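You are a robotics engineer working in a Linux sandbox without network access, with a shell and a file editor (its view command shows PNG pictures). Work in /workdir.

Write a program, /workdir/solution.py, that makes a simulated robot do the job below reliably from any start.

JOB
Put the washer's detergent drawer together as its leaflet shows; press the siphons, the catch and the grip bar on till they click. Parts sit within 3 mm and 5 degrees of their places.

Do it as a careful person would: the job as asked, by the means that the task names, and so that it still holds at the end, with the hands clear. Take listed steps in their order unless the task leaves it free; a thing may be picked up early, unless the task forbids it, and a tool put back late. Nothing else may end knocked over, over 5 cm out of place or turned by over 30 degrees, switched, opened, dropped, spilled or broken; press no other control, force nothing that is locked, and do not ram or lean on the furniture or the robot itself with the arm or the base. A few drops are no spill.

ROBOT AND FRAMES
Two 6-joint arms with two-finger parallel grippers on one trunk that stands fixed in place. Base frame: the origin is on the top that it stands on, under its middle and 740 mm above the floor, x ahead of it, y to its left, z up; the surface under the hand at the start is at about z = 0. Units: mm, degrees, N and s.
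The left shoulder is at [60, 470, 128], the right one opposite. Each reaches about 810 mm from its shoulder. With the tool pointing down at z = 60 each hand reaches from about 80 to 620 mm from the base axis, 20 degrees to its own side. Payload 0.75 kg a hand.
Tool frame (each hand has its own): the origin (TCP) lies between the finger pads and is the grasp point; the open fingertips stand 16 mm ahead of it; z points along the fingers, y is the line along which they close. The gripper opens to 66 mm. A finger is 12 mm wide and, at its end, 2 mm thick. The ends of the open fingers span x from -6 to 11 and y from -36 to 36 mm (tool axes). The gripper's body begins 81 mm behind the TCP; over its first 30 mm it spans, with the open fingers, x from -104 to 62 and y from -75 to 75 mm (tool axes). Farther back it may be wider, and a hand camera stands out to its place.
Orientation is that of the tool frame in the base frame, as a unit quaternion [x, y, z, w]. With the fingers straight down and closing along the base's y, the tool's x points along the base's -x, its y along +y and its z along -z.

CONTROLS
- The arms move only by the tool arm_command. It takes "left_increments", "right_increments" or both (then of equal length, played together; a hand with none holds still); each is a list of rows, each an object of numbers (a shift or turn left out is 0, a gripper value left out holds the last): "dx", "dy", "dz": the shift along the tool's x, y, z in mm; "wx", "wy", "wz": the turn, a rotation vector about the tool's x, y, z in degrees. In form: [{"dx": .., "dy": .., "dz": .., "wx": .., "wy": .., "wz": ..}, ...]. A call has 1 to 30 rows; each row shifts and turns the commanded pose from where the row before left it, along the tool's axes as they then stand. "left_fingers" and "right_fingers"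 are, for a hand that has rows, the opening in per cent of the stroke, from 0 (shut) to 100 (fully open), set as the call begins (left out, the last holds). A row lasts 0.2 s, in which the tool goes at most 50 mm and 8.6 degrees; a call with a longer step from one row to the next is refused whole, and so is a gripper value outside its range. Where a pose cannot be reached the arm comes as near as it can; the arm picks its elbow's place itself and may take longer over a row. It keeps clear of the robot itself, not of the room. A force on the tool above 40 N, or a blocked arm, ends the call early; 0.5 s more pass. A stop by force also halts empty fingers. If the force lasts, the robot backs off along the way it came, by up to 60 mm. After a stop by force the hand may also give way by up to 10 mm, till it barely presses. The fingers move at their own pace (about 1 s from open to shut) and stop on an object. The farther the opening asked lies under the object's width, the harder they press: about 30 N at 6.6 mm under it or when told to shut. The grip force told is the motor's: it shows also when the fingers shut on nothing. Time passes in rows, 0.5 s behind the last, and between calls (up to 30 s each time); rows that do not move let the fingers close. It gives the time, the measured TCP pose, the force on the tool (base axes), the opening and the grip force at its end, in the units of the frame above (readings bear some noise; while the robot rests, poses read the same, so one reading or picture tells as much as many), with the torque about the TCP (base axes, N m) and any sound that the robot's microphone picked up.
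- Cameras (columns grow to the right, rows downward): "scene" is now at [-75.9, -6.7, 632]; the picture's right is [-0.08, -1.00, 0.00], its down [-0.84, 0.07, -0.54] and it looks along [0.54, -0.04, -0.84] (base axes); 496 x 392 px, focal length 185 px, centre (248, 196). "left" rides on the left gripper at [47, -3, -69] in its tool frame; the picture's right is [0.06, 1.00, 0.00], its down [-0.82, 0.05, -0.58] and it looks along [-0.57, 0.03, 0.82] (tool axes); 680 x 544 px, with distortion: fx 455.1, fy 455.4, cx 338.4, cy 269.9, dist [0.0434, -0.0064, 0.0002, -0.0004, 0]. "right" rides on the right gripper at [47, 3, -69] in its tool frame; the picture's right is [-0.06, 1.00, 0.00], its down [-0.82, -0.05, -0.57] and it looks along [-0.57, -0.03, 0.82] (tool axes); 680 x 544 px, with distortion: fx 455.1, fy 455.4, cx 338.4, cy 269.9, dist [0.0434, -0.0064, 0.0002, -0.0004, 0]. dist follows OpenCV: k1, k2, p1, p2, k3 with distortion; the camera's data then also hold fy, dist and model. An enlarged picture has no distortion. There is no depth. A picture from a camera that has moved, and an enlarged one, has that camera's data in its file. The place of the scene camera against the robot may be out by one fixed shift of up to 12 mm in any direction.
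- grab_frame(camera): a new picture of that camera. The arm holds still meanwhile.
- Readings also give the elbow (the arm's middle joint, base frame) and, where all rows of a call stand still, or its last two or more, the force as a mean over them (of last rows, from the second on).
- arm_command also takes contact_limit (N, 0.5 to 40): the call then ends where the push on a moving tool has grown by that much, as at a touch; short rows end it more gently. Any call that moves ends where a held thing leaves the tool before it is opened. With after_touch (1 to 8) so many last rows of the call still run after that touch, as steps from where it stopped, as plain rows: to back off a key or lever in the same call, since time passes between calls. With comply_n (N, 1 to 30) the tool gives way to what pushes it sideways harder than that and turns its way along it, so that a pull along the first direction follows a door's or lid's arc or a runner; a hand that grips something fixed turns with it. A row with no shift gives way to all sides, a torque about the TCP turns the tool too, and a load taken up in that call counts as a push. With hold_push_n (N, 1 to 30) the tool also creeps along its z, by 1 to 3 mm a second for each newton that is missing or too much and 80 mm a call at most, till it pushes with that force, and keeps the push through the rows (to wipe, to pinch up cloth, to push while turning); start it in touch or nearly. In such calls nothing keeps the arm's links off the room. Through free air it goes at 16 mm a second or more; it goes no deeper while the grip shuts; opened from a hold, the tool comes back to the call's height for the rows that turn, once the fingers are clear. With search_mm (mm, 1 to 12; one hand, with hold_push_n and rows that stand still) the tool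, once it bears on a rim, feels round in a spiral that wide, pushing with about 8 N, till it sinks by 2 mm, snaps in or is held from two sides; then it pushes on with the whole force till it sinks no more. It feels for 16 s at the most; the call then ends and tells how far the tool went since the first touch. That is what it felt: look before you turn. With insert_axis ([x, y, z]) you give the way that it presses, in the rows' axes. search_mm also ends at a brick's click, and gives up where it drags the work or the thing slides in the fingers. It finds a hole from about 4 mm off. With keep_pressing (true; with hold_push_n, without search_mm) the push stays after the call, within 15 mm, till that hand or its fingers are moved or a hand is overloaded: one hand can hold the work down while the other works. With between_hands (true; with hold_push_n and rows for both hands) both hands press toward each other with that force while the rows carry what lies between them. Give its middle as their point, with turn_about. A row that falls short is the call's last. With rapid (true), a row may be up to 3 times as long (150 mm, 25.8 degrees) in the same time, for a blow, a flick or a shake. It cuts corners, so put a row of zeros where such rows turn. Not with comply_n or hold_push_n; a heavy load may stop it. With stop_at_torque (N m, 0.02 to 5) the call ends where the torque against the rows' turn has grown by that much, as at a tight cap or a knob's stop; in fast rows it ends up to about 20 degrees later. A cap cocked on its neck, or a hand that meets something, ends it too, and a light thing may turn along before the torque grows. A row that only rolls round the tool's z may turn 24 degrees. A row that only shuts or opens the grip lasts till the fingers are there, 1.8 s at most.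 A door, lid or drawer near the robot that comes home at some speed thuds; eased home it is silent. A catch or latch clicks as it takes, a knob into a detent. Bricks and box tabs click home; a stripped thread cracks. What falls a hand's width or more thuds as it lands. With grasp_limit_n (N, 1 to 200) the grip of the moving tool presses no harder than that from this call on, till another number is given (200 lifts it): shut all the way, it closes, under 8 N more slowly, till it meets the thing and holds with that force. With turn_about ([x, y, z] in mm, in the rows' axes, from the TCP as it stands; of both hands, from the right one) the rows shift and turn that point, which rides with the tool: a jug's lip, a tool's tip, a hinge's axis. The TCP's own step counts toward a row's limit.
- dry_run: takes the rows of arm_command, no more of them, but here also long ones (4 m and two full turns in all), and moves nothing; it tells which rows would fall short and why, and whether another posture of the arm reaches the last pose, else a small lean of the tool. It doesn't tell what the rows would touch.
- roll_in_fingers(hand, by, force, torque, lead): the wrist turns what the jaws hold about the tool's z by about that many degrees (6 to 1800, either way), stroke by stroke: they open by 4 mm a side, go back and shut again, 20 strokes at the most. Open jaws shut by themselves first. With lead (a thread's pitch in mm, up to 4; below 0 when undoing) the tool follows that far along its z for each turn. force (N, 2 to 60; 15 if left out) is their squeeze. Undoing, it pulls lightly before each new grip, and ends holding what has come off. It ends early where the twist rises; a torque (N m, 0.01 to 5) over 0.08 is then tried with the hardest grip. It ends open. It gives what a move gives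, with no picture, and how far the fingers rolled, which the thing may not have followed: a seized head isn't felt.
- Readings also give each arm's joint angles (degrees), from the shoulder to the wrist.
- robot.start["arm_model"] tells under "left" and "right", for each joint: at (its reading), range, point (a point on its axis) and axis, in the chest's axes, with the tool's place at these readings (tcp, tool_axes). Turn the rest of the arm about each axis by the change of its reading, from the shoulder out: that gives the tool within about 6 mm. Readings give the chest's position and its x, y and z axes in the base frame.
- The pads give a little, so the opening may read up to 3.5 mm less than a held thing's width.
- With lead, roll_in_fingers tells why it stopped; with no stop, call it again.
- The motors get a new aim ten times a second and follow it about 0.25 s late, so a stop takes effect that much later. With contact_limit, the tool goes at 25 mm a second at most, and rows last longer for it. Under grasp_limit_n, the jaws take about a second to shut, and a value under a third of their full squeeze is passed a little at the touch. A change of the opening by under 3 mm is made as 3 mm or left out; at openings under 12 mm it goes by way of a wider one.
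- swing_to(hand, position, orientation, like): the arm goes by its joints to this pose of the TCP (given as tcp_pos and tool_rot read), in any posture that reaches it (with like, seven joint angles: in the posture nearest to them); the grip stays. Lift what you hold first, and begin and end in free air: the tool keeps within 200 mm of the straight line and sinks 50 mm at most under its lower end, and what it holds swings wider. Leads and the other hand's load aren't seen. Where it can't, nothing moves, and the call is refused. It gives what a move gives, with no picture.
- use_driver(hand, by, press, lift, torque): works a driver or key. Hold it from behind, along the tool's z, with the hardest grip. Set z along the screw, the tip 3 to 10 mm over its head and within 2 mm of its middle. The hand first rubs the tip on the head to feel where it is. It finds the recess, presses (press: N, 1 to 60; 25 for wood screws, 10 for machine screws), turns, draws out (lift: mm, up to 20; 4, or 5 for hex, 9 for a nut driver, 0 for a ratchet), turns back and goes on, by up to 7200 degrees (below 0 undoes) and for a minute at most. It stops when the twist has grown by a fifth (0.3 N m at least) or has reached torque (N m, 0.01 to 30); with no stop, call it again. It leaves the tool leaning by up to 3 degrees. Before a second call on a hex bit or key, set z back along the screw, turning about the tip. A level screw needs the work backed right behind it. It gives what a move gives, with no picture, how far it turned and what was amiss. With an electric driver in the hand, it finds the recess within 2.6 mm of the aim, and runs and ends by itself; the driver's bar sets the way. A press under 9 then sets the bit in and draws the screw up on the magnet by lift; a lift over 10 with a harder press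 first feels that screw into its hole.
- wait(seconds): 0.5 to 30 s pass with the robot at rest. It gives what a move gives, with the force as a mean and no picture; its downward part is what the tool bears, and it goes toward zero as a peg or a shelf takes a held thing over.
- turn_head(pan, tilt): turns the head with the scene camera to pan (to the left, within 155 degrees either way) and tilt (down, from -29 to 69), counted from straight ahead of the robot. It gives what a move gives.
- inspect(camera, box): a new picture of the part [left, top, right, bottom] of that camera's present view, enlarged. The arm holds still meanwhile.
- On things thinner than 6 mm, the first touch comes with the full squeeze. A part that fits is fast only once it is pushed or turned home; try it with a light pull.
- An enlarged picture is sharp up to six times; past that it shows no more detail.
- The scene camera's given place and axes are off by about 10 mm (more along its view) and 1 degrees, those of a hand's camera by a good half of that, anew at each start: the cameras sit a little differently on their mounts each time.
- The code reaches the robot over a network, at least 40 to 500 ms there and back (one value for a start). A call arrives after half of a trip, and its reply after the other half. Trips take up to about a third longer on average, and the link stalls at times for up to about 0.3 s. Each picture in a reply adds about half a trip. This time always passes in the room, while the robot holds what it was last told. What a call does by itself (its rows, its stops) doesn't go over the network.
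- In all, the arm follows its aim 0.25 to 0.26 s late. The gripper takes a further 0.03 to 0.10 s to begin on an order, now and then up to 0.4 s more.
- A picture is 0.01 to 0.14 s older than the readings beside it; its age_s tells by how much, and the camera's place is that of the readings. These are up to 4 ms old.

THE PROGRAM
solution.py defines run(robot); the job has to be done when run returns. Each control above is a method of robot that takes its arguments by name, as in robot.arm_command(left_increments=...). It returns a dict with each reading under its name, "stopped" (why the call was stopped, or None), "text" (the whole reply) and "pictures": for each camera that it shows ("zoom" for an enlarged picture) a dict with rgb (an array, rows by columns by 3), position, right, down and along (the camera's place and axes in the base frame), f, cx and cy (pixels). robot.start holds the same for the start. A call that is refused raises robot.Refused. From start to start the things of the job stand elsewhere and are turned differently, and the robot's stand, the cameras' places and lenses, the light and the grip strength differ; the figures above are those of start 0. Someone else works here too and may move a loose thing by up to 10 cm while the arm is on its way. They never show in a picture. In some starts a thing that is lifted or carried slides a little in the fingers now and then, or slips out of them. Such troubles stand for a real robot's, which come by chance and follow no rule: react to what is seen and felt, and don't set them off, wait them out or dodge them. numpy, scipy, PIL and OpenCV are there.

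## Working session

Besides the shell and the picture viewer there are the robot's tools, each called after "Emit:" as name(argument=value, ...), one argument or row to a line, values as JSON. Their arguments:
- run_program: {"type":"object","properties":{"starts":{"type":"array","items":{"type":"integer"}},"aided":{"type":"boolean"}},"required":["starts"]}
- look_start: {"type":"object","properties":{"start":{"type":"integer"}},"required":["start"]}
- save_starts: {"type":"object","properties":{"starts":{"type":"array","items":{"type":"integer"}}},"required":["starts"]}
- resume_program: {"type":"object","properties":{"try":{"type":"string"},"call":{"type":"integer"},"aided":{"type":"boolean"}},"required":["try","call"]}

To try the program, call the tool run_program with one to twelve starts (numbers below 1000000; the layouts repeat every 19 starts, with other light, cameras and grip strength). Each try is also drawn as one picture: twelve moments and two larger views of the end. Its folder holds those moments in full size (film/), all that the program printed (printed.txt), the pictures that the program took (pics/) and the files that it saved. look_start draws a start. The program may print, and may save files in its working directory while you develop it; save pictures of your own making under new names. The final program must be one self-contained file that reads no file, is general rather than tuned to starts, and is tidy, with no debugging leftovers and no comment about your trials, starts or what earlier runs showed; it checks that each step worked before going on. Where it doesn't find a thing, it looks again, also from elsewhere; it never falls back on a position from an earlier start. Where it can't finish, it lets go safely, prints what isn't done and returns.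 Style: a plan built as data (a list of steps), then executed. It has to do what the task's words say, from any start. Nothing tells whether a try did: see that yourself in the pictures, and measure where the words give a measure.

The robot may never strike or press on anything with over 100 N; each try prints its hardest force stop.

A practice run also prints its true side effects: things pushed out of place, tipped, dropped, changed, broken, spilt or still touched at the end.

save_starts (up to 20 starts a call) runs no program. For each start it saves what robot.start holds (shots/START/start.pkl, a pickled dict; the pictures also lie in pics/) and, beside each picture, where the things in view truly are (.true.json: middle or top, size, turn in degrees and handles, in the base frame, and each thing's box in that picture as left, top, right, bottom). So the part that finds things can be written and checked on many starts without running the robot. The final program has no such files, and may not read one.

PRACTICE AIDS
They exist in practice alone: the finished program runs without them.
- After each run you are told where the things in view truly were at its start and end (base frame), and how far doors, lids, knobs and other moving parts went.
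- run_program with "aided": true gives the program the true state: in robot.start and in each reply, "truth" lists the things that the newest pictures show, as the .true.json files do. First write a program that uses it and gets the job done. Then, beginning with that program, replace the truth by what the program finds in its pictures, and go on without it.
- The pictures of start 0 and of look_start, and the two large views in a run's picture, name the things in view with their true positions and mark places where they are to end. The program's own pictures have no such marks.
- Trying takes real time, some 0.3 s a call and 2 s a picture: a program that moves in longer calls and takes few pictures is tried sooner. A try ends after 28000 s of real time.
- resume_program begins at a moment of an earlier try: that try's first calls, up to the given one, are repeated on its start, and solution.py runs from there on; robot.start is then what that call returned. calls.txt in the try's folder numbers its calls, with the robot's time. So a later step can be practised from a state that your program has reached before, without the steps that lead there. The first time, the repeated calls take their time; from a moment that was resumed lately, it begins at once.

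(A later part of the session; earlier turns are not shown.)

Emit:
run_program(
  starts=[105,106,107,108,109,110,111,112,113,114],
)

```text
start 105: the program ran to its end; ended at 1507 s after 652 calls; force stops 0; side effects: none; picture: runs/040_start105/film.png
truly, at the start (base frame, mm): long divider middle [251.0, 0.0, 33.0], turned -90.0 degrees; short divider middle [259.0, 310.0, 40.0], turned -90.0 degrees; liquid flap middle [319.0, 310.0, 40.0], turned -90.0 degrees; softener cup middle [559.0, -280.0, 37.0], turned 33.0 degrees; bleach cup middle [364.0, -397.0, 39.0], turned -53.0 degrees; front panel middle [461.0, 403.0, 46.0], turned -160.0 degrees; softener siphon middle [382.0, -258.0, 22.0], turned -32.0 degrees; bleach siphon middle [448.0, -415.0, 15.0], turned -103.0 degrees; release catch middle [193.0, 65.0, 9.0], turned -136.0 degrees; grip bar middle [371.0, 339.0, 17.0], turned -156.0 degrees; drawer body middle [389.0, 4.0, 37.0], turned -90.0 degrees; detergent drawer board middle [379.0, 10.0, 12.0], turned -90.0 degrees; detergent drawer leaflet middle [649.0, 10.0, 133.0], turned -90.0 degrees
truly, at the end (base frame, mm): long divider middle [392.0, 0.0, 39.0], turned -90.0 degrees; short divider middle [361.0, -46.0, 46.0], turned 0.0 degrees; liquid flap middle [361.0, 45.0, 46.0], turned 180.0 degrees; softener cup middle [424.0, 67.0, 45.0], turned 90.0 degrees; bleach cup middle [425.0, -13.0, 45.0], turned 89.0 degrees; front panel middle [390.0, 141.0, 48.0], turned -90.0 degrees; softener siphon middle [424.0, 67.0, 50.0], turned -154.0 degrees; bleach siphon middle [425.0, -13.0, 50.0], turned -76.0 degrees; release catch middle [425.0, -85.0, 60.0], turned 90.0 degrees; grip bar middle [390.0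, 145.0, 85.0], turned -90.0 degrees
Setback: dropped.
Setback: dropped.
Setback: dropped.
Setback: dropped.
Setback: dropped.
Setback: dropped.

start 106: the program ran to its end; ended at 1621 s after 681 calls; force stops 0; side effects: none; picture: runs/040_start106/film.png
truly, at the start (base frame, mm): long divider middle [251.0, 0.0, 33.0], turned -90.0 degrees; short divider middle [259.0, 310.0, 40.0], turned -90.0 degrees; liquid flap middle [319.0, 310.0, 40.0], turned -90.0 degrees; softener cup middle [471.0, -243.0, 39.0], turned 20.0 degrees; bleach cup middle [384.0, -230.0, 39.0], turned -90.0 degrees; front panel middle [449.0, 239.0, 46.0], turned -90.0 degrees; softener siphon middle [533.0, -314.0, 22.0], turned -179.0 degrees; bleach siphon middle [490.0, -379.0, 22.0], turned -111.0 degrees; release catch middle [310.0, -326.0, 18.0], turned -2.0 degrees; grip bar middle [506.0, 383.0, 17.0], turned 135.0 degrees; drawer body middle [389.0, 3.0, 37.0], turned -90.0 degrees; detergent drawer board middle [379.0, 10.0, 12.0], turned -90.0 degrees; detergent drawer leaflet middle [649.0, 10.0, 133.0], turned -90.0 degrees
truly, at the end (base frame, mm): long divider middle [390.0, 0.0, 39.0], turned -90.0 degrees; short divider middle [358.0, -44.0, 46.0], turned 0.0 degrees; liquid flap middle [359.0, 46.0, 46.0], turned 0.0 degrees; softener cup middle [422.0, 67.0, 45.0], turned -90.0 degrees; bleach cup middle [424.0, -12.0, 45.0], turned -90.0 degrees; front panel middle [389.0, 141.0, 48.0], turned -90.0 degrees; softener siphon middle [422.0, 67.0, 50.0], turned -72.0 degrees; bleach siphon middle [424.0, -12.0, 50.0], turned -78.0 degrees; release catch middle [423.0, -85.0, 60.0], turned 90.0 degrees; grip bar middle [389.0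, 145.0, 85.0], turned -91.0 degrees; new impeller middle [239.0, -770.0, 13.0], turned -90.0 degrees
Setback: dropped.
Setback: dropped.
Setback: dropped.
Setback: dropped.
Setback: dropped.
Setback: dropped.
Setback: dropped.
Setback: dropped.

start 107: the program ran to its end; ended at 1519 s after 666 calls; force stops 0; side effects: none; picture: runs/040_start107/film.png
truly, at the start (base frame, mm): long divider middle [251.0, 0.0, 33.0], turned -90.0 degrees; short divider middle [259.0, 310.0, 40.0], turned -90.0 degrees; liquid flap middle [319.0, 310.0, 40.0], turned -90.0 degrees; softener cup middle [371.0, -414.0, 36.0], turned 180.0 degrees; bleach cup middle [384.0, -230.0, 39.0], turned -90.0 degrees; front panel middle [476.0, 262.0, 46.0], turned -91.0 degrees; softener siphon middle [350.0, -327.0, 22.0], turned -13.0 degrees; bleach siphon middle [540.0, -230.0, 21.0], turned 30.0 degrees; release catch middle [194.0, -128.0, 12.0], turned 26.0 degrees; grip bar middle [538.0, 331.0, 17.0], turned 124.0 degrees; drawer body middle [389.0, 4.0, 37.0], turned -90.0 degrees; detergent drawer board middle [379.0, 10.0, 12.0], turned -90.0 degrees; detergent drawer leaflet middle [649.0, 10.0, 133.0], turned -90.0 degrees
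truly, at the end (base frame, mm): long divider middle [391.0, -1.0, 39.0], turned -90.0 degrees; softener cup middle [424.0, 67.0, 45.0], turned 90.0 degrees; bleach cup middle [423.0, -13.0, 45.0], turned 90.0 degrees; front panel middle [389.0, 141.0, 48.0], turned -90.0 degrees; softener siphon middle [424.0, 67.0, 50.0], turned -137.0 degrees; bleach siphon middle [423.0, -13.0, 50.0], turned -112.0 degrees; release catch middle [424.0, -85.0, 60.0], turned -90.0 degrees; grip bar middle [389.0, 144.0, 85.0], turned 90.0 degrees; new impeller middle [239.0, -770.0, 13.0], turned -90.0 degrees
Setback: dropped.
Setback: dropped.
Setback: dropped.
Setback: the softener cup isn't where it was.
Setback: dropped.
Setback: dropped.
Setback: dropped.

start 108: the program ran to its end; ended at 1832 s after 699 calls; force stops 0; side effects: none; picture: runs/040_start108/film.png
truly, at the start (base frame, mm): long divider middle [251.0, 0.0, 33.0], turned -90.0 degrees; short divider middle [259.0, 310.0, 40.0], turned -90.0 degrees; liquid flap middle [319.0, 310.0, 40.0], turned -90.0 degrees; softener cup middle [508.0, -299.0, 39.0], turned 131.0 degrees; bleach cup middle [341.0, -385.0, 39.0], turned 90.0 degrees; front panel middle [440.0, 336.0, 46.0], turned -165.0 degrees; bleach siphon middle [414.0, -367.0, 22.0], turned -101.0 degrees; release catch middle [158.0, 85.0, 9.0], turned -34.0 degrees; grip bar middle [355.0, 312.0, 17.0], turned -16.0 degrees; drawer body middle [389.0, 3.0, 37.0], turned -90.0 degrees; detergent drawer board middle [379.0, 10.0, 12.0], turned -90.0 degrees; detergent drawer leaflet middle [649.0, 10.0, 133.0], turned -90.0 degrees
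truly, at the end (base frame, mm): long divider middle [392.0, -1.0, 39.0], turned -90.0 degrees; liquid flap middle [359.0, 45.0, 46.0], turned 180.0 degrees; softener cup middle [424.0, 67.0, 45.0], turned 90.0 degrees; bleach cup middle [424.0, -13.0, 45.0], turned -91.0 degrees; front panel middle [390.0, 141.0, 48.0], turned -90.0 degrees; softener siphon middle [424.0, 67.0, 50.0], turned -138.0 degrees; release catch middle [424.0, -85.0, 60.0], turned 90.0 degrees; grip bar middle [390.0, 145.0, 85.0], turned 90.0 degrees; new impeller middle [239.0, -770.0, 13.0], turned -90.0 degrees
Setback: dropped.
Setback: dropped.
Setback: dropped.
Setback: dropped.
Setback: dropped.
Setback: dropped.
Setback: dropped.
Setback: dropped.

start 109: the program ran to its end; ended at 1655 s after 640 calls; force stops 0; side effects: none; picture: runs/040_start109/film.png
truly, at the start (base frame, mm): long divider middle [251.0, 0.0, 33.0], turned -90.0 degrees; short divider middle [259.0, 310.0, 40.0], turned -90.0 degrees; liquid flap middle [319.0, 310.0, 40.0], turned -90.0 degrees; softener cup middle [565.0, -291.0, 37.0], turned 40.0 degrees; bleach cup middle [391.0, -249.0, 39.0], turned 76.0 degrees; front panel middle [435.0, 267.0, 46.0], turned -32.0 degrees; softener siphon middle [515.0, -437.0, 13.0], turned -118.0 degrees; bleach siphon middle [361.0, -416.0, 14.0], turned -63.0 degrees; release catch middle [317.0, -218.0, 18.0], turned -108.0 degrees; grip bar middle [427.0, 408.0, 17.0], turned -46.0 degrees; drawer body middle [389.0, 3.0, 37.0], turned -90.0 degrees; detergent drawer board middle [379.0, 10.0, 12.0], turned -90.0 degrees; detergent drawer leaflet middle [649.0, 10.0, 133.0], turned -90.0 degrees
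truly, at the end (base frame, mm): long divider middle [391.0, 1.0, 39.0], turned -90.0 degrees; short divider middle [358.0, -45.0, 46.0], turned -180.0 degrees; liquid flap middle [359.0, 46.0, 46.0], turned 0.0 degrees; softener cup middle [424.0, 68.0, 45.0], turned 90.0 degrees; bleach cup middle [423.0, -12.0, 45.0], turned 90.0 degrees; front panel middle [388.0, 142.0, 48.0], turned -90.0 degrees; softener siphon middle [424.0, 68.0, 50.0], turned 48.0 degrees; bleach siphon middle [423.0, -12.0, 50.0], turned 139.0 degrees; release catch middle [424.0, -84.0, 60.0], turned 91.0 degrees; grip bar middle [388.0, 146.0, 85.0], turned -90.0 degrees
Setback: dropped.
Setback: dropped.
Setback: dropped.
Setback: the way is out of the right arm's reach.
Setback: the right arm was short of its aim.
Setback: the right arm was short of its aim.
Setback: dropped.
Setback: dropped.
Setback: dropped.

start 110: the program ran to its end; ended at 1544 s after 664 calls; force stops 0; side effects: none; picture: runs/040_start110/film.png
truly, at the start (base frame, mm): long divider middle [251.0, 0.0, 33.0], turned -90.0 degrees; short divider middle [259.0, 310.0, 40.0], turned -90.0 degrees; liquid flap middle [319.0, 310.0, 40.0], turned -90.0 degrees; softener cup middle [474.0, -230.0, 39.0], turned -90.0 degrees; bleach cup middle [351.0, -241.0, 39.0], turned 75.0 degrees; front panel middle [388.0, 466.0, 13.0], turned -103.0 degrees; softener siphon middle [427.0, -344.0, 22.0], turned -140.0 degrees; bleach siphon middle [510.0, -405.0, 16.0], turned -64.0 degrees; release catch middle [180.0, -119.0, 9.0], turned 144.0 degrees; grip bar middle [508.0, 302.0, 17.0], turned 72.0 degrees; drawer body middle [389.0, 4.0, 37.0], turned -90.0 degrees; detergent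 drawer board middle [379.0, 10.0, 12.0], turned -90.0 degrees; detergent drawer leaflet middle [649.0, 10.0, 133.0], turned -90.0 degrees
truly, at the end (base frame, mm): long divider middle [392.0, -2.0, 39.0], turned -90.0 degrees; softener cup middle [426.0, 66.0, 45.0], turned -90.0 degrees; bleach cup middle [423.0, -15.0, 45.0], turned 90.0 degrees; front panel middle [391.0, 140.0, 48.0], turned -90.0 degrees; softener siphon middle [426.0, 66.0, 50.0], turned -86.0 degrees; bleach siphon middle [423.0, -15.0, 50.0], turned -102.0 degrees; release catch middle [425.0, -87.0, 60.0], turned 90.0 degrees; grip bar middle [391.0, 143.0, 85.0], turned 89.0 degrees; new impeller middle [239.0, -770.0, 13.0], turned -90.0 degrees
Setback: dropped.
Setback: dropped.
Setback: dropped.
Setback: dropped.
Setback: dropped.
Setback: dropped.

start 111: the program ran to its end; ended at 1818 s after 768 calls; force stops 0; side effects: none; picture: runs/040_start111/film.png
truly, at the start (base frame, mm): long divider middle [251.0, -50.0, 33.0], turned -90.0 degrees; short divider middle [259.0, 260.0, 40.0], turned -90.0 degrees; liquid flap middle [319.0, 260.0, 40.0], turned -90.0 degrees; softener cup middle [485.0, -294.0, 39.0], turned -65.0 degrees; bleach cup middle [384.0, -280.0, 39.0], turned -90.0 degrees; front panel middle [420.0, 238.0, 46.0], turned -92.0 degrees; softener siphon middle [453.0, -430.0, 22.0], turned 88.0 degrees; bleach siphon middle [501.0, -434.0, 22.0], turned -53.0 degrees; release catch middle [301.0, -387.0, 18.0], turned 99.0 degrees; grip bar middle [402.0, 339.0, 17.0], turned 163.0 degrees; drawer body middle [389.0, -46.0, 37.0], turned -90.0 degrees; detergent drawer board middle [379.0, -40.0, 12.0], turned -90.0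 degrees
truly, at the end (base frame, mm): long divider middle [393.0, -53.0, 39.0], turned -90.0 degrees; softener cup middle [426.0, 15.0, 45.0], turned -90.0 degrees; front panel middle [391.0, 89.0, 48.0], turned -90.0 degrees; softener siphon middle [426.0, 15.0, 50.0], turned 89.0 degrees; grip bar middle [391.0, 92.0, 85.0], turned -90.0 degrees
Setback: dropped.
Setback: the fingers didn't close on the long divider as they should.
Setback: dropped.
Setback: dropped.
Setback: dropped.
Setback: dropped.
Setback: dropped.
Setback: dropped.
Setback: dropped.

start 112: the program ran to its end; ended at 1134 s after 495 calls; force stops 0; side effects: none; picture: runs/040_start112/film.png
truly, at the start (base frame, mm): long divider middle [251.0, 0.0, 33.0], turned -90.0 degrees; short divider middle [259.0, 310.0, 40.0], turned -90.0 degrees; liquid flap middle [319.0, 310.0, 40.0], turned -90.0 degrees; softener cup middle [483.0, -240.0, 39.0], turned 96.0 degrees; bleach cup middle [378.0, -262.0, 39.0], turned 2.0 degrees; front panel middle [541.0, 270.0, 46.0], turned 97.0 degrees; softener siphon middle [496.0, -447.0, 13.0], turned -138.0 degrees; bleach siphon middle [349.0, -366.0, 22.0], turned -141.0 degrees; release catch middle [309.0, -317.0, 18.0], turned 100.0 degrees; grip bar middle [462.0, 356.0, 17.0], turned -104.0 degrees; drawer body middle [389.0, 4.0, 37.0], turned -90.0 degrees; detergent drawer board middle [379.0, 10.0, 12.0], turned -90.0 degrees; detergent drawer leaflet middle [649.0, 10.0, 133.0], turned -90.0 degrees
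truly, at the end (base frame, mm): long divider middle [391.0, -4.0, 39.0], turned -90.0 degrees; softener cup middle [423.0, 64.0, 45.0], turned 90.0 degrees; bleach cup middle [425.0, -16.0, 45.0], turned -91.0 degrees; front panel middle [542.0, 314.0, 15.0], turned -173.0 degrees; release catch middle [424.0, -88.0, 60.0], turned 90.0 degrees; grip bar middle [454.0, 365.0, 17.0], turned -102.0 degrees; new impeller middle [239.0, -770.0, 13.0], turned -90.0 degrees
Setback: dropped.
Setback: dropped.
Setback: dropped.
Setback: dropped.
Setback: no grasp takes the front panel to its place.
Setback: no grasp takes the front panel to its place.
Setback: no grasp takes the front panel to its place.
FAILED front panel

start 113: the program ran to its end; ended at 1529 s after 684 calls; force stops 0; side effects: none; picture: runs/040_start113/film.png
truly, at the start (base frame, mm): long divider middle [251.0, 0.0, 33.0], turned -90.0 degrees; short divider middle [259.0, 310.0, 40.0], turned -90.0 degrees; liquid flap middle [319.0, 310.0, 40.0], turned -90.0 degrees; softener cup middle [507.0, -408.0, 38.0], turned -39.0 degrees; bleach cup middle [485.0, -226.0, 39.0], turned -130.0 degrees; front panel middle [595.0, 320.0, 11.0], turned -102.0 degrees; softener siphon middle [403.0, -251.0, 22.0], turned -120.0 degrees; bleach siphon middle [368.0, -341.0, 22.0], turned -95.0 degrees; release catch middle [158.0, -36.0, 9.0], turned 49.0 degrees; grip bar middle [372.0, 352.0, 17.0], turned 19.0 degrees; drawer body middle [389.0, 3.0, 37.0], turned -90.0 degrees; detergent drawer board middle [379.0, 10.0, 12.0], turned -90.0 degrees; detergent drawer leaflet middle [649.0, 10.0, 133.0], turned -90.0 degrees
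truly, at the end (base frame, mm): long divider middle [392.0, -1.0, 39.0], turned -90.0 degrees; liquid flap middle [360.0, 44.0, 46.0], turned 0.0 degrees; softener cup middle [425.0, 68.0, 45.0], turned 90.0 degrees; bleach cup middle [426.0, -13.0, 45.0], turned -90.0 degrees; front panel middle [389.0, 141.0, 48.0], turned -90.0 degrees; softener siphon middle [425.0, 68.0, 50.0], turned -56.0 degrees; bleach siphon middle [426.0, -13.0, 50.0], turned -102.0 degrees; release catch middle [426.0, -85.0, 60.0], turned 90.0 degrees; grip bar middle [389.0, 144.0, 85.0], turned 90.0 degrees; new impeller middle [239.0, -770.0, 13.0], turned -90.0 degrees
Setback: dropped.
Setback: dropped.
Setback: dropped.
Setback: dropped.
Setback: dropped.
Setback: dropped.

start 114: the program ran to its end; ended at 1458 s after 649 calls; force stops 0; side effects: none; picture: runs/040_start114/film.png
truly, at the start (base frame, mm): long divider middle [251.0, 0.0, 33.0], turned -90.0 degrees; short divider middle [259.0, 310.0, 40.0], turned -90.0 degrees; liquid flap middle [319.0, 310.0, 40.0], turned -90.0 degrees; softener cup middle [343.0, -392.0, 39.0], turned -58.0 degrees; bleach cup middle [400.0, -258.0, 39.0], turned -94.0 degrees; front panel middle [449.0, 239.0, 46.0], turned -90.0 degrees; softener siphon middle [427.0, -345.0, 22.0], turned -104.0 degrees; bleach siphon middle [529.0, -378.0, 22.0], turned 24.0 degrees; release catch middle [233.0, -298.0, 18.0], turned 58.0 degrees; grip bar middle [419.0, 287.0, 17.0], turned -104.0 degrees; drawer body middle [389.0, 4.0, 37.0], turned -90.0 degrees; detergent drawer board middle [379.0, 10.0, 12.0], turned -90.0 degrees; detergent drawer leaflet middle [649.0, 10.0, 133.0], turned -90.0 degrees
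truly, at the end (base frame, mm): long divider middle [390.0, -1.0, 39.0], turned -90.0 degrees; short divider middle [359.0, -45.0, 46.0], turned -1.0 degrees; liquid flap middle [359.0, 45.0, 46.0], turned 0.0 degrees; softener cup middle [424.0, 68.0, 45.0], turned 90.0 degrees; bleach cup middle [424.0, -13.0, 45.0], turned 89.0 degrees; front panel middle [389.0, 141.0, 48.0], turned -90.0 degrees; softener siphon middle [424.0, 68.0, 50.0], turned -34.0 degrees; bleach siphon middle [424.0, -13.0, 50.0], turned -123.0 degrees; release catch middle [423.0, -86.0, 60.0], turned 90.0 degrees; grip bar middle [389.0, 144.0, 85.0], turned -91.0 degrees
Setback: dropped.
Setback: dropped.
Setback: dropped.
Setback: dropped.
Setback: dropped.
Setback: dropped.
Setback: dropped.
```

```bash
cd /workdir; ls; wc -l dev/[a-z]_*.py; cat dev/mk.sh; cat dev/full.txt; cat dev/devtail.txt
```

```text
dev
dev_backup_031
dev_backup_034
dev_backup_035
dev_backup_036
dev_backup_037
dev_backup_038b
pics
runs
shots
solution.py
start0
tt.py
   279 dev/a_geom.py
    82 dev/b_models.py
   374 dev/c_vision.py
   114 dev/d_arm.py
   276 dev/e_arm.py
   249 dev/f_parts.py
   409 dev/g_bench.py
   150 dev/h_grasp.py
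   352 dev/i_hands.py
   102 dev/j_plan.py
  2387 total
#!/bin/bash
# usage: mk.sh experiment_file
cd /workdir; { echo "import os; os.environ['OPENBLAS_NUM_THREADS']='1'"; cat dev/[a-z]_*.py | sed 's/^def run(robot)/def real_run(robot)/'; cat dev/devtail.txt; cat $1; } > solution.py; python3 -c "import ast;ast.parse(open('/workdir/solution.py').read())"
def dev_run(robot):
    b = Bench(robot)
    if persist(b, Bench.survey):
        checkpoint(b, 'survey'); steps_from(b, 0)


# ======== DEV ========
import pickle, time, sys, os, io, traceback
np.set_printoptions(precision=2, suppress=True, linewidth=200)
cv2.setNumThreads(1)
DEV = {'calls': 0, 'log': [], 'n': 0, 'f': None, 't': 0.0}
def say(*a):
    if DEV['f'] is None: DEV['f'] = open('dev.txt', 'w')
    print('[%d %.0fs]' % (DEV['calls'], DEV['t']), *a, file=DEV['f'], flush=True)
def fmt(v):
    if isinstance(v, (float, np.floating)): return '%.2f' % v
    if isinstance(v, np.ndarray): return '[' + ' '.join('%.1f' % x if abs(x) > 5 else '%.2f' % x for x in v.ravel()) + ']'
    if isinstance(v, (list, tuple)): return '(' + ' '.join(fmt(x) for x in v) + ')'
    return str(v)
def note(tag, view=None, things=(), **k):
    if view is not None:
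        DEV['n'] += 1; tag = 'v%03d_%s' % (DEV['n'], tag)
        im = view.rgb.copy()
        for t in things:
            s = view.samples(t, DEV['bench'].things, 4, 2500)
            for u in view.project(apply(t.pose, s[:, 0]))[0]:
                cv2.circle(im, tuple((u * 16).round().astype(int)), 9, (255, 0, 0) if t.colour not in ('orange', 'brown') else (0, 255, 255), -1, cv2.LINE_AA, 4)
        cv2.imwrite(tag + '.jpg', im[::-1, ::-1, ::-1], [cv2.IMWRITE_JPEG_QUALITY, 88])
    say(tag, ' '.join('%s=%s' % (a, fmt(b)) for a, b in k.items()))
class Spy:
    def __init__(s, robot): s.r = robot; s.start = robot.start; s.Refused = robot.Refused
    def __getattr__(s, name):
        f = getattr(s.r, name)
        def g(**k):
            r = f(**k); DEV['calls'] += 1; DEV['t'] = r.get('time_s', DEV['t'])
            b = DEV.get('bench')
            DEV['log'].append((DEV['calls'], name, k, {a: v for a, v in r.items() if a != 'pictures'}, b and [(a.aim, a.lag) for a in b.arms]))
            if r.get('stopped'): say('STOPPED', r['stopped'])
            if 'out of reach' in r.get('text', ''): say('STOPPED', [l for l in r['text'].split('\n') if 'out of reach' in l][0][55:])
            for l in r.get('text', '').split('\n'):
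                if any(w in l.lower() for w in ('sound', 'click', 'thud', 'heard')): say('SOUND', l)
            return r
        return g
class Pick(pickle.Pickler):
    def persistent_id(s, o):
        if isinstance(o, Spy): return 'robot'
        if isinstance(o, type) and globals().get(o.__name__) is o and o.__name__ in OWN: return 'class ' + o.__name__
    def reducer_override(s, o):
        if isinstance(o, View): o.forget()
        if type(o).__name__ in OWN and not isinstance(o, type): return blank, (type(o).__name__,), o.__dict__
        return NotImplemented
OWN = [n for n, v in list(globals().items()) if isinstance(v, type) and v.__module__ == __name__ and n not in ('Spy', 'Pick')]
def blank(name): return object.__new__(globals()[name])
Pick.persistent_id = lambda s, o: 'robot' if isinstance(o, Spy) else 'blank' if o is blank else None
class Unpick(pickle.Unpickler):
    def persistent_load(s, p): return blank if p == 'blank' else DEV['robot']
def checkpoint(bench, tag):
    say('CHECKPOINT', tag, 'call', DEV['calls'], 'cpu %.0f' % time.process_time())
    with open('ck_%s.pkl' % tag, 'wb') as f: Pick(f).dump((bench, DEV['calls'], DEV['n']))
    pickle.dump(DEV['log'], open('log.pkl', 'wb'))
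def restore(path):
    bench, DEV['calls'], DEV['n'] = Unpick(open(path, 'rb')).load()
    fresh = make_parts()
    for n, p in bench.parts.items():
        for a in ('grasps', 'ups', 'turns', 'shape', 'stands'): setattr(p, a, getattr(fresh[n], a))
    DEV['bench'] = bench
    for p in bench.parts.values(): p.__dict__.setdefault('tried', [])
    if 'fixtures' not in bench.__dict__:
        bench.fixtures = [Thing("camera pole", Shape(rods=[rod(45, (0, 700))]), "any")] + [Thing("arm mount", Shape(rods=[rod(120, (0, 16), x, y), rod(62, (16, 180), x, y)]), "any") for x, y, _ in map(shoulder, SIDES)]
        for f in bench.fixtures: f.pose = bench.pole.pose
    for a in bench.arms:
        a.__dict__.setdefault('hold', a.grip); a.__dict__.setdefault('clicked', False); a.__dict__.setdefault('held_gap', a.gap)
    for a in ('origin', 'errand'): bench.__dict__.setdefault(a, None)
    if bench.body.score == 0: bench.body.score = 1.0
    return bench
def steps_from(b, i, upto=10):
    for step in PLAN[i:upto]:
        say('STEP', step.part)
        ok = persist(b, do_step, step)
        if not ok: print('FAILED', step.part); say('FAILED', step.part); break
        checkpoint(b, step.part.replace(' ', '_'))
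    persist(b, withdraw)
_insert = Fitting.insert
def _spy_insert(s): checkpoint(s.bench, 'held_%s_%d' % (s.part.name.replace(' ', '_'), DEV['calls'])); _insert(s)
Fitting.insert = _spy_insert
_init = Bench.__init__
def _spy_init(s, robot): _init(s, robot); DEV['bench'] = s
Bench.__init__ = _spy_init
def run(robot):
    DEV['robot'] = robot = Spy(robot)
    try: dev_run(robot)
    except Exception: say(traceback.format_exc()); print(traceback.format_exc()[-700:])
    pickle.dump(DEV['log'], open('log.pkl', 'wb'))
```

```bash
cd /workdir; cat dev/a_geom.py dev/b_models.py
```

```text
"""Puts the washer's detergent drawer together, in the order of its leaflet.

Every part has a small model made of boxes and cylinders. The hand cameras fit these models to the
edges in their pictures; one hand carries a part while the other watches it from the side, and the
part is steered into its place on the drawer body by what both cameras measure.
Units are mm, degrees and N. Poses are 4 x 4 matrices.
"""
import itertools
from contextlib import suppress
from dataclasses import dataclass, field
from functools import cache, cached_property

import cv2
import numpy as np
from scipy.spatial import ConvexHull
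from scipy.spatial.distance import cdist
from scipy.spatial.transform import Rotation

# ---------------------------------------------------------------- poses

X, Y, UP = np.eye(3)


def rot(vector):
    return cv2.Rodrigues(np.radians(np.asarray(vector, float)))[0]


def rot_x(angle):
    return rot([angle, 0, 0])


def rot_y(angle):
    return rot([0, angle, 0])


def rot_z(angle):
    return rot([0, 0, angle])


def rotvec(pose):
    return np.degrees(Rotation.from_matrix(pose[:3, :3]).as_rotvec())


def frame(point=(0, 0, 0), axes=None):
    pose = np.eye(4)
    pose[:3, 3] = point
    if axes is not None:
        pose[:3, :3] = axes
    return pose


def inv(pose):
    return frame(-pose[:3, :3].T @ pose[:3, 3], pose[:3, :3].T)


def apply(pose, points):
    return np.asarray(points, float) @ pose[:3, :3].T + pose[:3, 3]


def unit(vector):
    vector = np.asarray(vector, float)
    return vector / (np.linalg.norm(vector, axis=-1, keepdims=True) + 1e-12)


def norm(vector):
    return float(np.linalg.norm(vector))


def shifted(pose, shift):
    return frame(shift) @ pose


def nudged(pose, twist, pivot=None):
    """The pose shifted by twist[:3] and turned by twist[3:] about a pivot (its origin if none)."""
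    pivot = pose[:3, 3] if pivot is None else pivot
    turn = rot(twist[3:])
    return frame(turn @ (pose[:3, 3] - pivot) + pivot + twist[:3], turn @ pose[:3, :3])


def twist_between(start, end, pivot=None):
    """The twist with which `nudged` takes start to end."""
    pivot = start[:3, 3] if pivot is None else pivot
    motion = end @ inv(start)
    return np.r_[apply(motion, pivot) - pivot, rotvec(motion)]


def carried(pivot, point):
    """The matrix that takes a small twist about a pivot to the same motion about another point."""
    return np.block([[np.eye(3), np.radians(np.cross(np.eye(3), point - pivot)).T], [np.zeros((3, 3)), np.eye(3)]])


def blend(start, end, share):
    return nudged(start, share * twist_between(start, end))


def angle_between(first, second):
    return float(np.degrees(np.arccos(np.clip(unit(first) @ unit(second), -1, 1))))


# ---------------------------------------------------------------- shapes

# An edge with a wider bevel than this shows only where it lies on the outline.
SHARP = 1.2


def box(x, y, z, bevel=0.0):
    """A box between the given (low, high) pairs; a single number is a width about zero."""
    spans = [(-s / 2, s / 2) if np.isscalar(s) else (min(s), max(s)) for s in (x, y, z)]
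    return [s[0] for s in spans] + [s[1] for s in spans] + [bevel]


def rod(radius, z, x=0.0, y=0.0, chamfer=0.0):
    """An upright cylinder, with a chamfer round its top."""
    return [x, y, radius, z[0], z[1], chamfer]


def ring(radius, z, x=0.0, y=0.0, spacing=0.8):
    """Points and tangents of a level circle."""
    angles = np.linspace(0, 2 * np.pi, 4 * int(2 + np.pi * radius / spacing / 2), endpoint=False)
    out = np.stack([np.cos(angles), np.sin(angles), 0 * angles], 1)
    return out * radius + [x, y, z], np.cross(UP, out)


def line(start, end):
    """Points and tangents of a straight edge."""
    shares = spread(0, 1, 1 / norm(end - start))
    return start + shares[:, None] * (end - start), np.tile(unit(end - start), (len(shares), 1))


def outline(x, y, z):
    """The edges of a level rectangle."""
    corners = np.array([[x[0], y[0], z], [x[1], y[0], z], [x[1], y[1], z], [x[0], y[1], z]], float)
    return [line(start, end) for start, end in zip(corners, np.roll(corners, -1, 0))]


def spread(low, high, spacing):
    count = max(1, int(round((high - low) / spacing)))
    return low + (np.arange(count) + 0.5) * (high - low) / count


class Shape:
    """A union of boxes and upright cylinders, with the edges that a camera can see on it."""

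    def __init__(self, boxes=(), rods=(), marks=(), spacing=1.0):
        self.boxes = np.array(boxes, float).reshape(-1, 7)
        self.rods = np.array(rods, float).reshape(-1, 6)
        self.marks = marks
        self.spacing = spacing
        corners = [np.array(list(itertools.product(*zip(b[:3], b[3:6])))) for b in self.boxes]
        corners += [np.concatenate([ring(r, z, x, y, r / 2)[0] for z in (low, high)])
                    for x, y, r, low, high, _ in self.rods]
        self.splits = np.cumsum([len(hull) for hull in corners])[:-1]
        self.corners = np.concatenate(corners)
        self.low, self.high = self.corners.min(0), self.corners.max(0)
        self.middle = (self.low + self.high) / 2
        self.radius = norm(self.high - self.middle)
        self.bounds = self if len(corners) == 1 else Shape([[*self.low, *self.high, 0]])
        self.creases = None

    def distance(self, points):
        """Signed distance of points from the surface."""
        best = np.full(len(points), np.inf)
        if len(self.boxes):
            over = np.maximum(self.boxes[:, :3] - points[:, None], points[:, None] - self.boxes[:, 3:6])
            outside = np.sqrt((np.maximum(over, 0) ** 2).sum(2))
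            best = (outside + np.minimum(over.max(2), 0)).min(1)
        for x, y, radius, low, high, _ in self.rods:
            side = np.hypot(points[:, 0] - x, points[:, 1] - y) - radius
            end = np.maximum(low - points[:, 2], points[:, 2] - high)
            gap = np.hypot(np.maximum(side, 0), np.maximum(end, 0)) + np.minimum(np.maximum(side, end), 0)
            best = np.minimum(best, gap)
        return best

    def hides(self, points, eye, margin=-0.05):
        """Which points are hidden from the eye by this shape, grown by a margin."""
        rays = (points - eye).astype(np.float32)
        rays[np.abs(rays) < 1e-6] = 1e-6
        hidden = np.zeros(len(points), bool)
        if len(self.boxes):
            enter, leave = np.float32(0), np.float32(1)
            for axis in range(3):
                step = 1 / rays[:, axis]
                low = np.outer((self.boxes[:, axis] - margin - eye[axis]).astype(np.float32), step)
                high = np.outer((self.boxes[:, axis + 3] + margin - eye[axis]).astype(np.float32), step)
                enter = np.maximum(enter, np.minimum(low, high))
                leave = np.minimum(leave, np.maximum(low, high))
            hidden |= (enter < leave).any(0)
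        rays = rays.astype(float)
        for x, y, radius, low, high, chamfer in self.rods:
            offset = eye[:2] - [x, y]
            square, along = (rays[:, :2] ** 2).sum(1), rays[:, :2] @ offset
            root = np.sqrt(np.maximum(along ** 2 - square * (offset @ offset - (radius + margin) ** 2), 0))
            ends = np.outer([low - margin - eye[2], high - chamfer + margin - eye[2]], 1 / rays[:, 2])
            enter = np.maximum(np.maximum((-along - root) / square, ends.min(0)), 0)
            hidden |= enter < np.minimum(np.minimum((-along + root) / square, ends.max(0)), 1)
        return hidden

    def raw_creases(self):
        """Rows of point, tangent, the two face normals and the bevel, along all edges of the solids."""
        rows = []

        def add(points, tangents, first, second, bevel):
            parts = [np.broadcast_to(part, points.shape) for part in (points, tangents, first, second)]
            rows.append(np.concatenate(parts + [np.full((len(points), 1), bevel)], 1))

        axes = np.eye(3)
        for b in self.boxes:
            for axis, one, two in itertools.product(range(3), (0, 1), (0, 1)):
                i, j = (axis + 1) % 3, (axis + 2) % 3
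                steps = spread(b[axis] + b[6], b[axis + 3] - b[6], self.spacing)
                points = np.outer(steps, axes[axis]) + axes[i] * b[i + 3 * one] + axes[j] * b[j + 3 * two]
                add(points, axes[axis], axes[i] * (2 * one - 1), axes[j] * (2 * two - 1), b[6])
        for x, y, radius, low, high, chamfer in self.rods:
            for size, height, side in ((radius, low, -1), (radius - chamfer, high, 1)):
                points, tangents = ring(size, height, x, y)
                out = np.cross(tangents, UP)
                add(points, tangents, unit(out + UP) if chamfer and side > 0 else out, side * UP, 0)
        return np.concatenate(rows)

    def free_creases(self, rows):
        """Which of these lie on an outer edge of the whole shape."""
        points, first, second = rows[:, :3], rows[:, 6:9], rows[:, 9:12]
        probes = (first + second, first - second, second - first)
        free = np.all([self.distance(points + 0.1 * probe) > 0 for probe in probes], 0)
        return free | (np.abs((first * second).sum(1)) > 0.5)

    def edges(self, eye):
        """Points, tangents and outward normals (zero off the outline) of the edges that face the eye."""
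        if self.creases is None:
            rows = self.raw_creases()
            self.creases = rows[self.free_creases(rows)]
        points, tangents, first, second = np.split(self.creases[:, :12], 4, 1)
        sight = unit(eye - points)
        facing = np.stack([(first * sight).sum(1), (second * sight).sum(1)])
        rim = facing.min(0) < 0.03
        out = unit(np.cross(tangents, sight))
        out *= np.sign((out * (first + second)).sum(1))[:, None]
        rounding = np.where(rim[:, None], out, unit(first + second)) - first - second
        keep = (facing.max(0) > 0) & (rim | (self.creases[:, 12] < SHARP))
        found = [(points[keep], (rounding * self.creases[:, 12:])[keep], tangents[keep], (out * rim[:, None])[keep])]
        for x, y, radius, low, high, chamfer in self.rods:
            offset = eye[:2] - [x, y]
            if norm(offset) > 1.5 * radius:
                heights = np.outer(spread(low, high - chamfer, 0.8), UP)
                for side in (-1, 1):
                    angle = np.arctan2(offset[1], offset[0]) + side * np.arccos(radius / norm(offset))
                    out = np.array([np.cos(angle), np.sin(angle), 0]) + 0 * heights
                    found.append((heights + [x, y, 0] + radius * out, 0 * out, UP + 0 * out, out))
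        found += [(points, 0 * points, tangents, 0 * points) for points, tangents in self.marks]
        return [np.concatenate(part) for part in zip(*found)]

    @cache
    def skin(self, spacing):
        """Points spread over the surface."""
        points = []
        for b in self.boxes:
            steps = [np.linspace(b[i], b[i + 3], 2 + int((b[i + 3] - b[i]) / spacing)) for i in range(3)]
            grid = np.stack(np.meshgrid(*steps), -1).reshape(-1, 3)
            points.append(grid[((grid == b[:3]) | (grid == b[3:6])).any(1)])
        for x, y, radius, low, high, _ in self.rods:
            heights = np.linspace(low, high, 2 + int((high - low) / spacing))
            points += [ring(radius, z, x, y, spacing)[0] for z in heights]
        return np.concatenate(points)


class Screen:
    """A convex piece of the robot, in a camera's frame, that hides what lies behind it."""

    def __init__(self, corners, margin):
        planes = np.unique(ConvexHull(corners).equations.round(5), axis=0)
        self.normals, self.limits = planes[:, :3], margin - planes[:, 3]

    def hides(self, points):
        rates = points @ self.normals.T
        shares = self.limits / np.where(np.abs(rates) < 1e-9, 1e-9, rates)
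        enter = np.where(rates < 0, shares, 0).max(1, initial=0)
        return enter < np.where(rates >= 0, shares, 1).min(1, initial=1)


# ---------------------------------------------------------------- the parts
# A part's z points up and its x and y lie along the body's once it is fitted.

SIGNS = (-1, 1)
BOARD_TOP, MAT_TOP = 9.0, 11.0
BOARD_X, BOARD_Y = (-178, 158), (-400, 420)
MAT_X, MAT_Y = (-85, 85), (-150, 175)
GROUND = Shape([box(x, y, (-100, top)) for x, y, top in (
    (3000, 3000, 0), (BOARD_X, BOARD_Y, BOARD_TOP), (MAT_X, MAT_Y, MAT_TOP))])
RACKS = {"long divider": (-134.5, 0), "liquid flap": (-70, 310), "short divider": (-130, 310)}


def body_shape():
    """The drawer body: x across it, y along it toward the front panel, z up from its underside."""
    boxes = [box(132, 260, (0.5, 4), 0.6)]
    for side in SIGNS:
        boxes += [box((62.9 * side, 66 * side), 260, (4, 52), 0.6),
                  box(125.8, (126.9 * side, 130 * side), (4, 52), 0.6),
                  box((38 * side, 42 * side), (130, 134), (0.5, 50), 0.9),
                  box((38 * side, 47.9 * side), (134, 137), (0.5, 50), 0.9)]
        boxes += [box((5 + 1.95 * way, 5 + 5.05 * way), (120.7 * side, 126.9 * side), (4, 48), 0.9) for way in SIGNS]
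        boxes += [box((-62.9, -56.7), (y + 1.95 * side, y + 5.05 * side), (4, 48), 0.9) for y in (-45, 45)]
    boxes += [box((14, 56), (y - 1.5, y + 1.5), (4, 16), 0.9) for y in (110, 26, 20, -44)]
    boxes += [box((28, 42), (-97, -73), (4, 36), 0.9), box((32, 38), (-93, -77), (36, 48), 0.9)]
    strokes = [edge for y in (-84.8, -3.2, 3.2) for edge in outline((-37.5, -22), (y - 1.6, y + 1.6), 4.2)]
    return Shape(boxes, marks=strokes)


def board_shape():
    """The board with its mat, racks and pegs, from the table's top under the middle of the drawer."""
    boxes = [box(BOARD_X, BOARD_Y, (0, BOARD_TOP), 1.0), box(MAT_X, MAT_Y, (BOARD_TOP, MAT_TOP), 0.3)]
    for side, end in itertools.product(SIGNS, SIGNS):
        for (x, y), half in zip(RACKS.values(), (95, 20, 20)):
            boxes.append(box((x + 2 * side, x + 10 * side), (y + end * half - 5, y + end * half + 5), (9, 23), 0.8))
    boxes += [box((45, 75), (241.5 + 8 * side, 241.5 + 16 * side), (9, 21), 0.8) for side in SIGNS]
    return Shape(boxes, [rod(4.4, (9, 23), x, -325, 1.0) for x in (-5, 85)], spacing=2.0)


def leaflet_shape():
    return Shape([box((0, 40), 420, (0, 306))], spacing=3.0)


def long_divider_shape():
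    ribs = [box((-7.6, -1.5), (y + 1.95 * side, y + 5.05 * side), (0, 44), 0.9) for y in (-45, 45) for side in SIGNS]
    return Shape([box(3, 253, (0, 48), 0.6)] + ribs)


def plate_shape():
    return Shape([box(65.1, 3, (0, 48), 0.6), box(24, 3, (48, 62), 0.6)], spacing=0.7)


def cup_shape(length):
    boxes, half = [box(54, length, (0, 3), 0.6)], length / 2
    for side in SIGNS:
        end = ((half - 3) * side, half * side)
        boxes += [box((24 * side, 27 * side), length, (3, 42), 0.6), box(48, end, (3, 42), 0.6),
                  box(24, end, (42, 60), 0.6)]
    return Shape(boxes, [rod(8, (3, 6)), rod(5, (6, 38), chamfer=0.9)])


def siphon_shape():
    return Shape(rods=[rod(8.5, (0, 32)), rod(14, (32, 35)), rod(8, (35, 53), chamfer=1.6)],
                 marks=[ring(5.3, -0.01)], spacing=0.8)


def catch_shape():
    return Shape([box(13, 23, (0, 13), 0.7), box(18, 32, (13, 24.3), 0.7)],
                 marks=outline((-3.7, 3.7), (-8.5, 8.5), -0.01), spacing=0.5)


def panel_shape():
    boxes = [box(152, 14, (0, 66), 2.5)]
    for side in SIGNS:
        boxes += [box((48.5 * side, 52 * side), (-11, -7), (0, 50), 0.6),
                  box((42.5 * side, 52 * side), (-14, -11), (0, 50), 0.6)]
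    return Shape(boxes, [rod(3, (66, 74), 30 * side, 0, 1.0) for side in SIGNS])


def bar_shape():
    marks = outline((-45.01, 45.01), (-8.01, 8.01), 9.2) + [ring(3.4, -0.01, 30 * side) for side in SIGNS]
    return Shape([box(90, 16, (0, 9), 0.1), box(90, 16, (9, 15), 1.6)], marks=marks, spacing=0.7)
```

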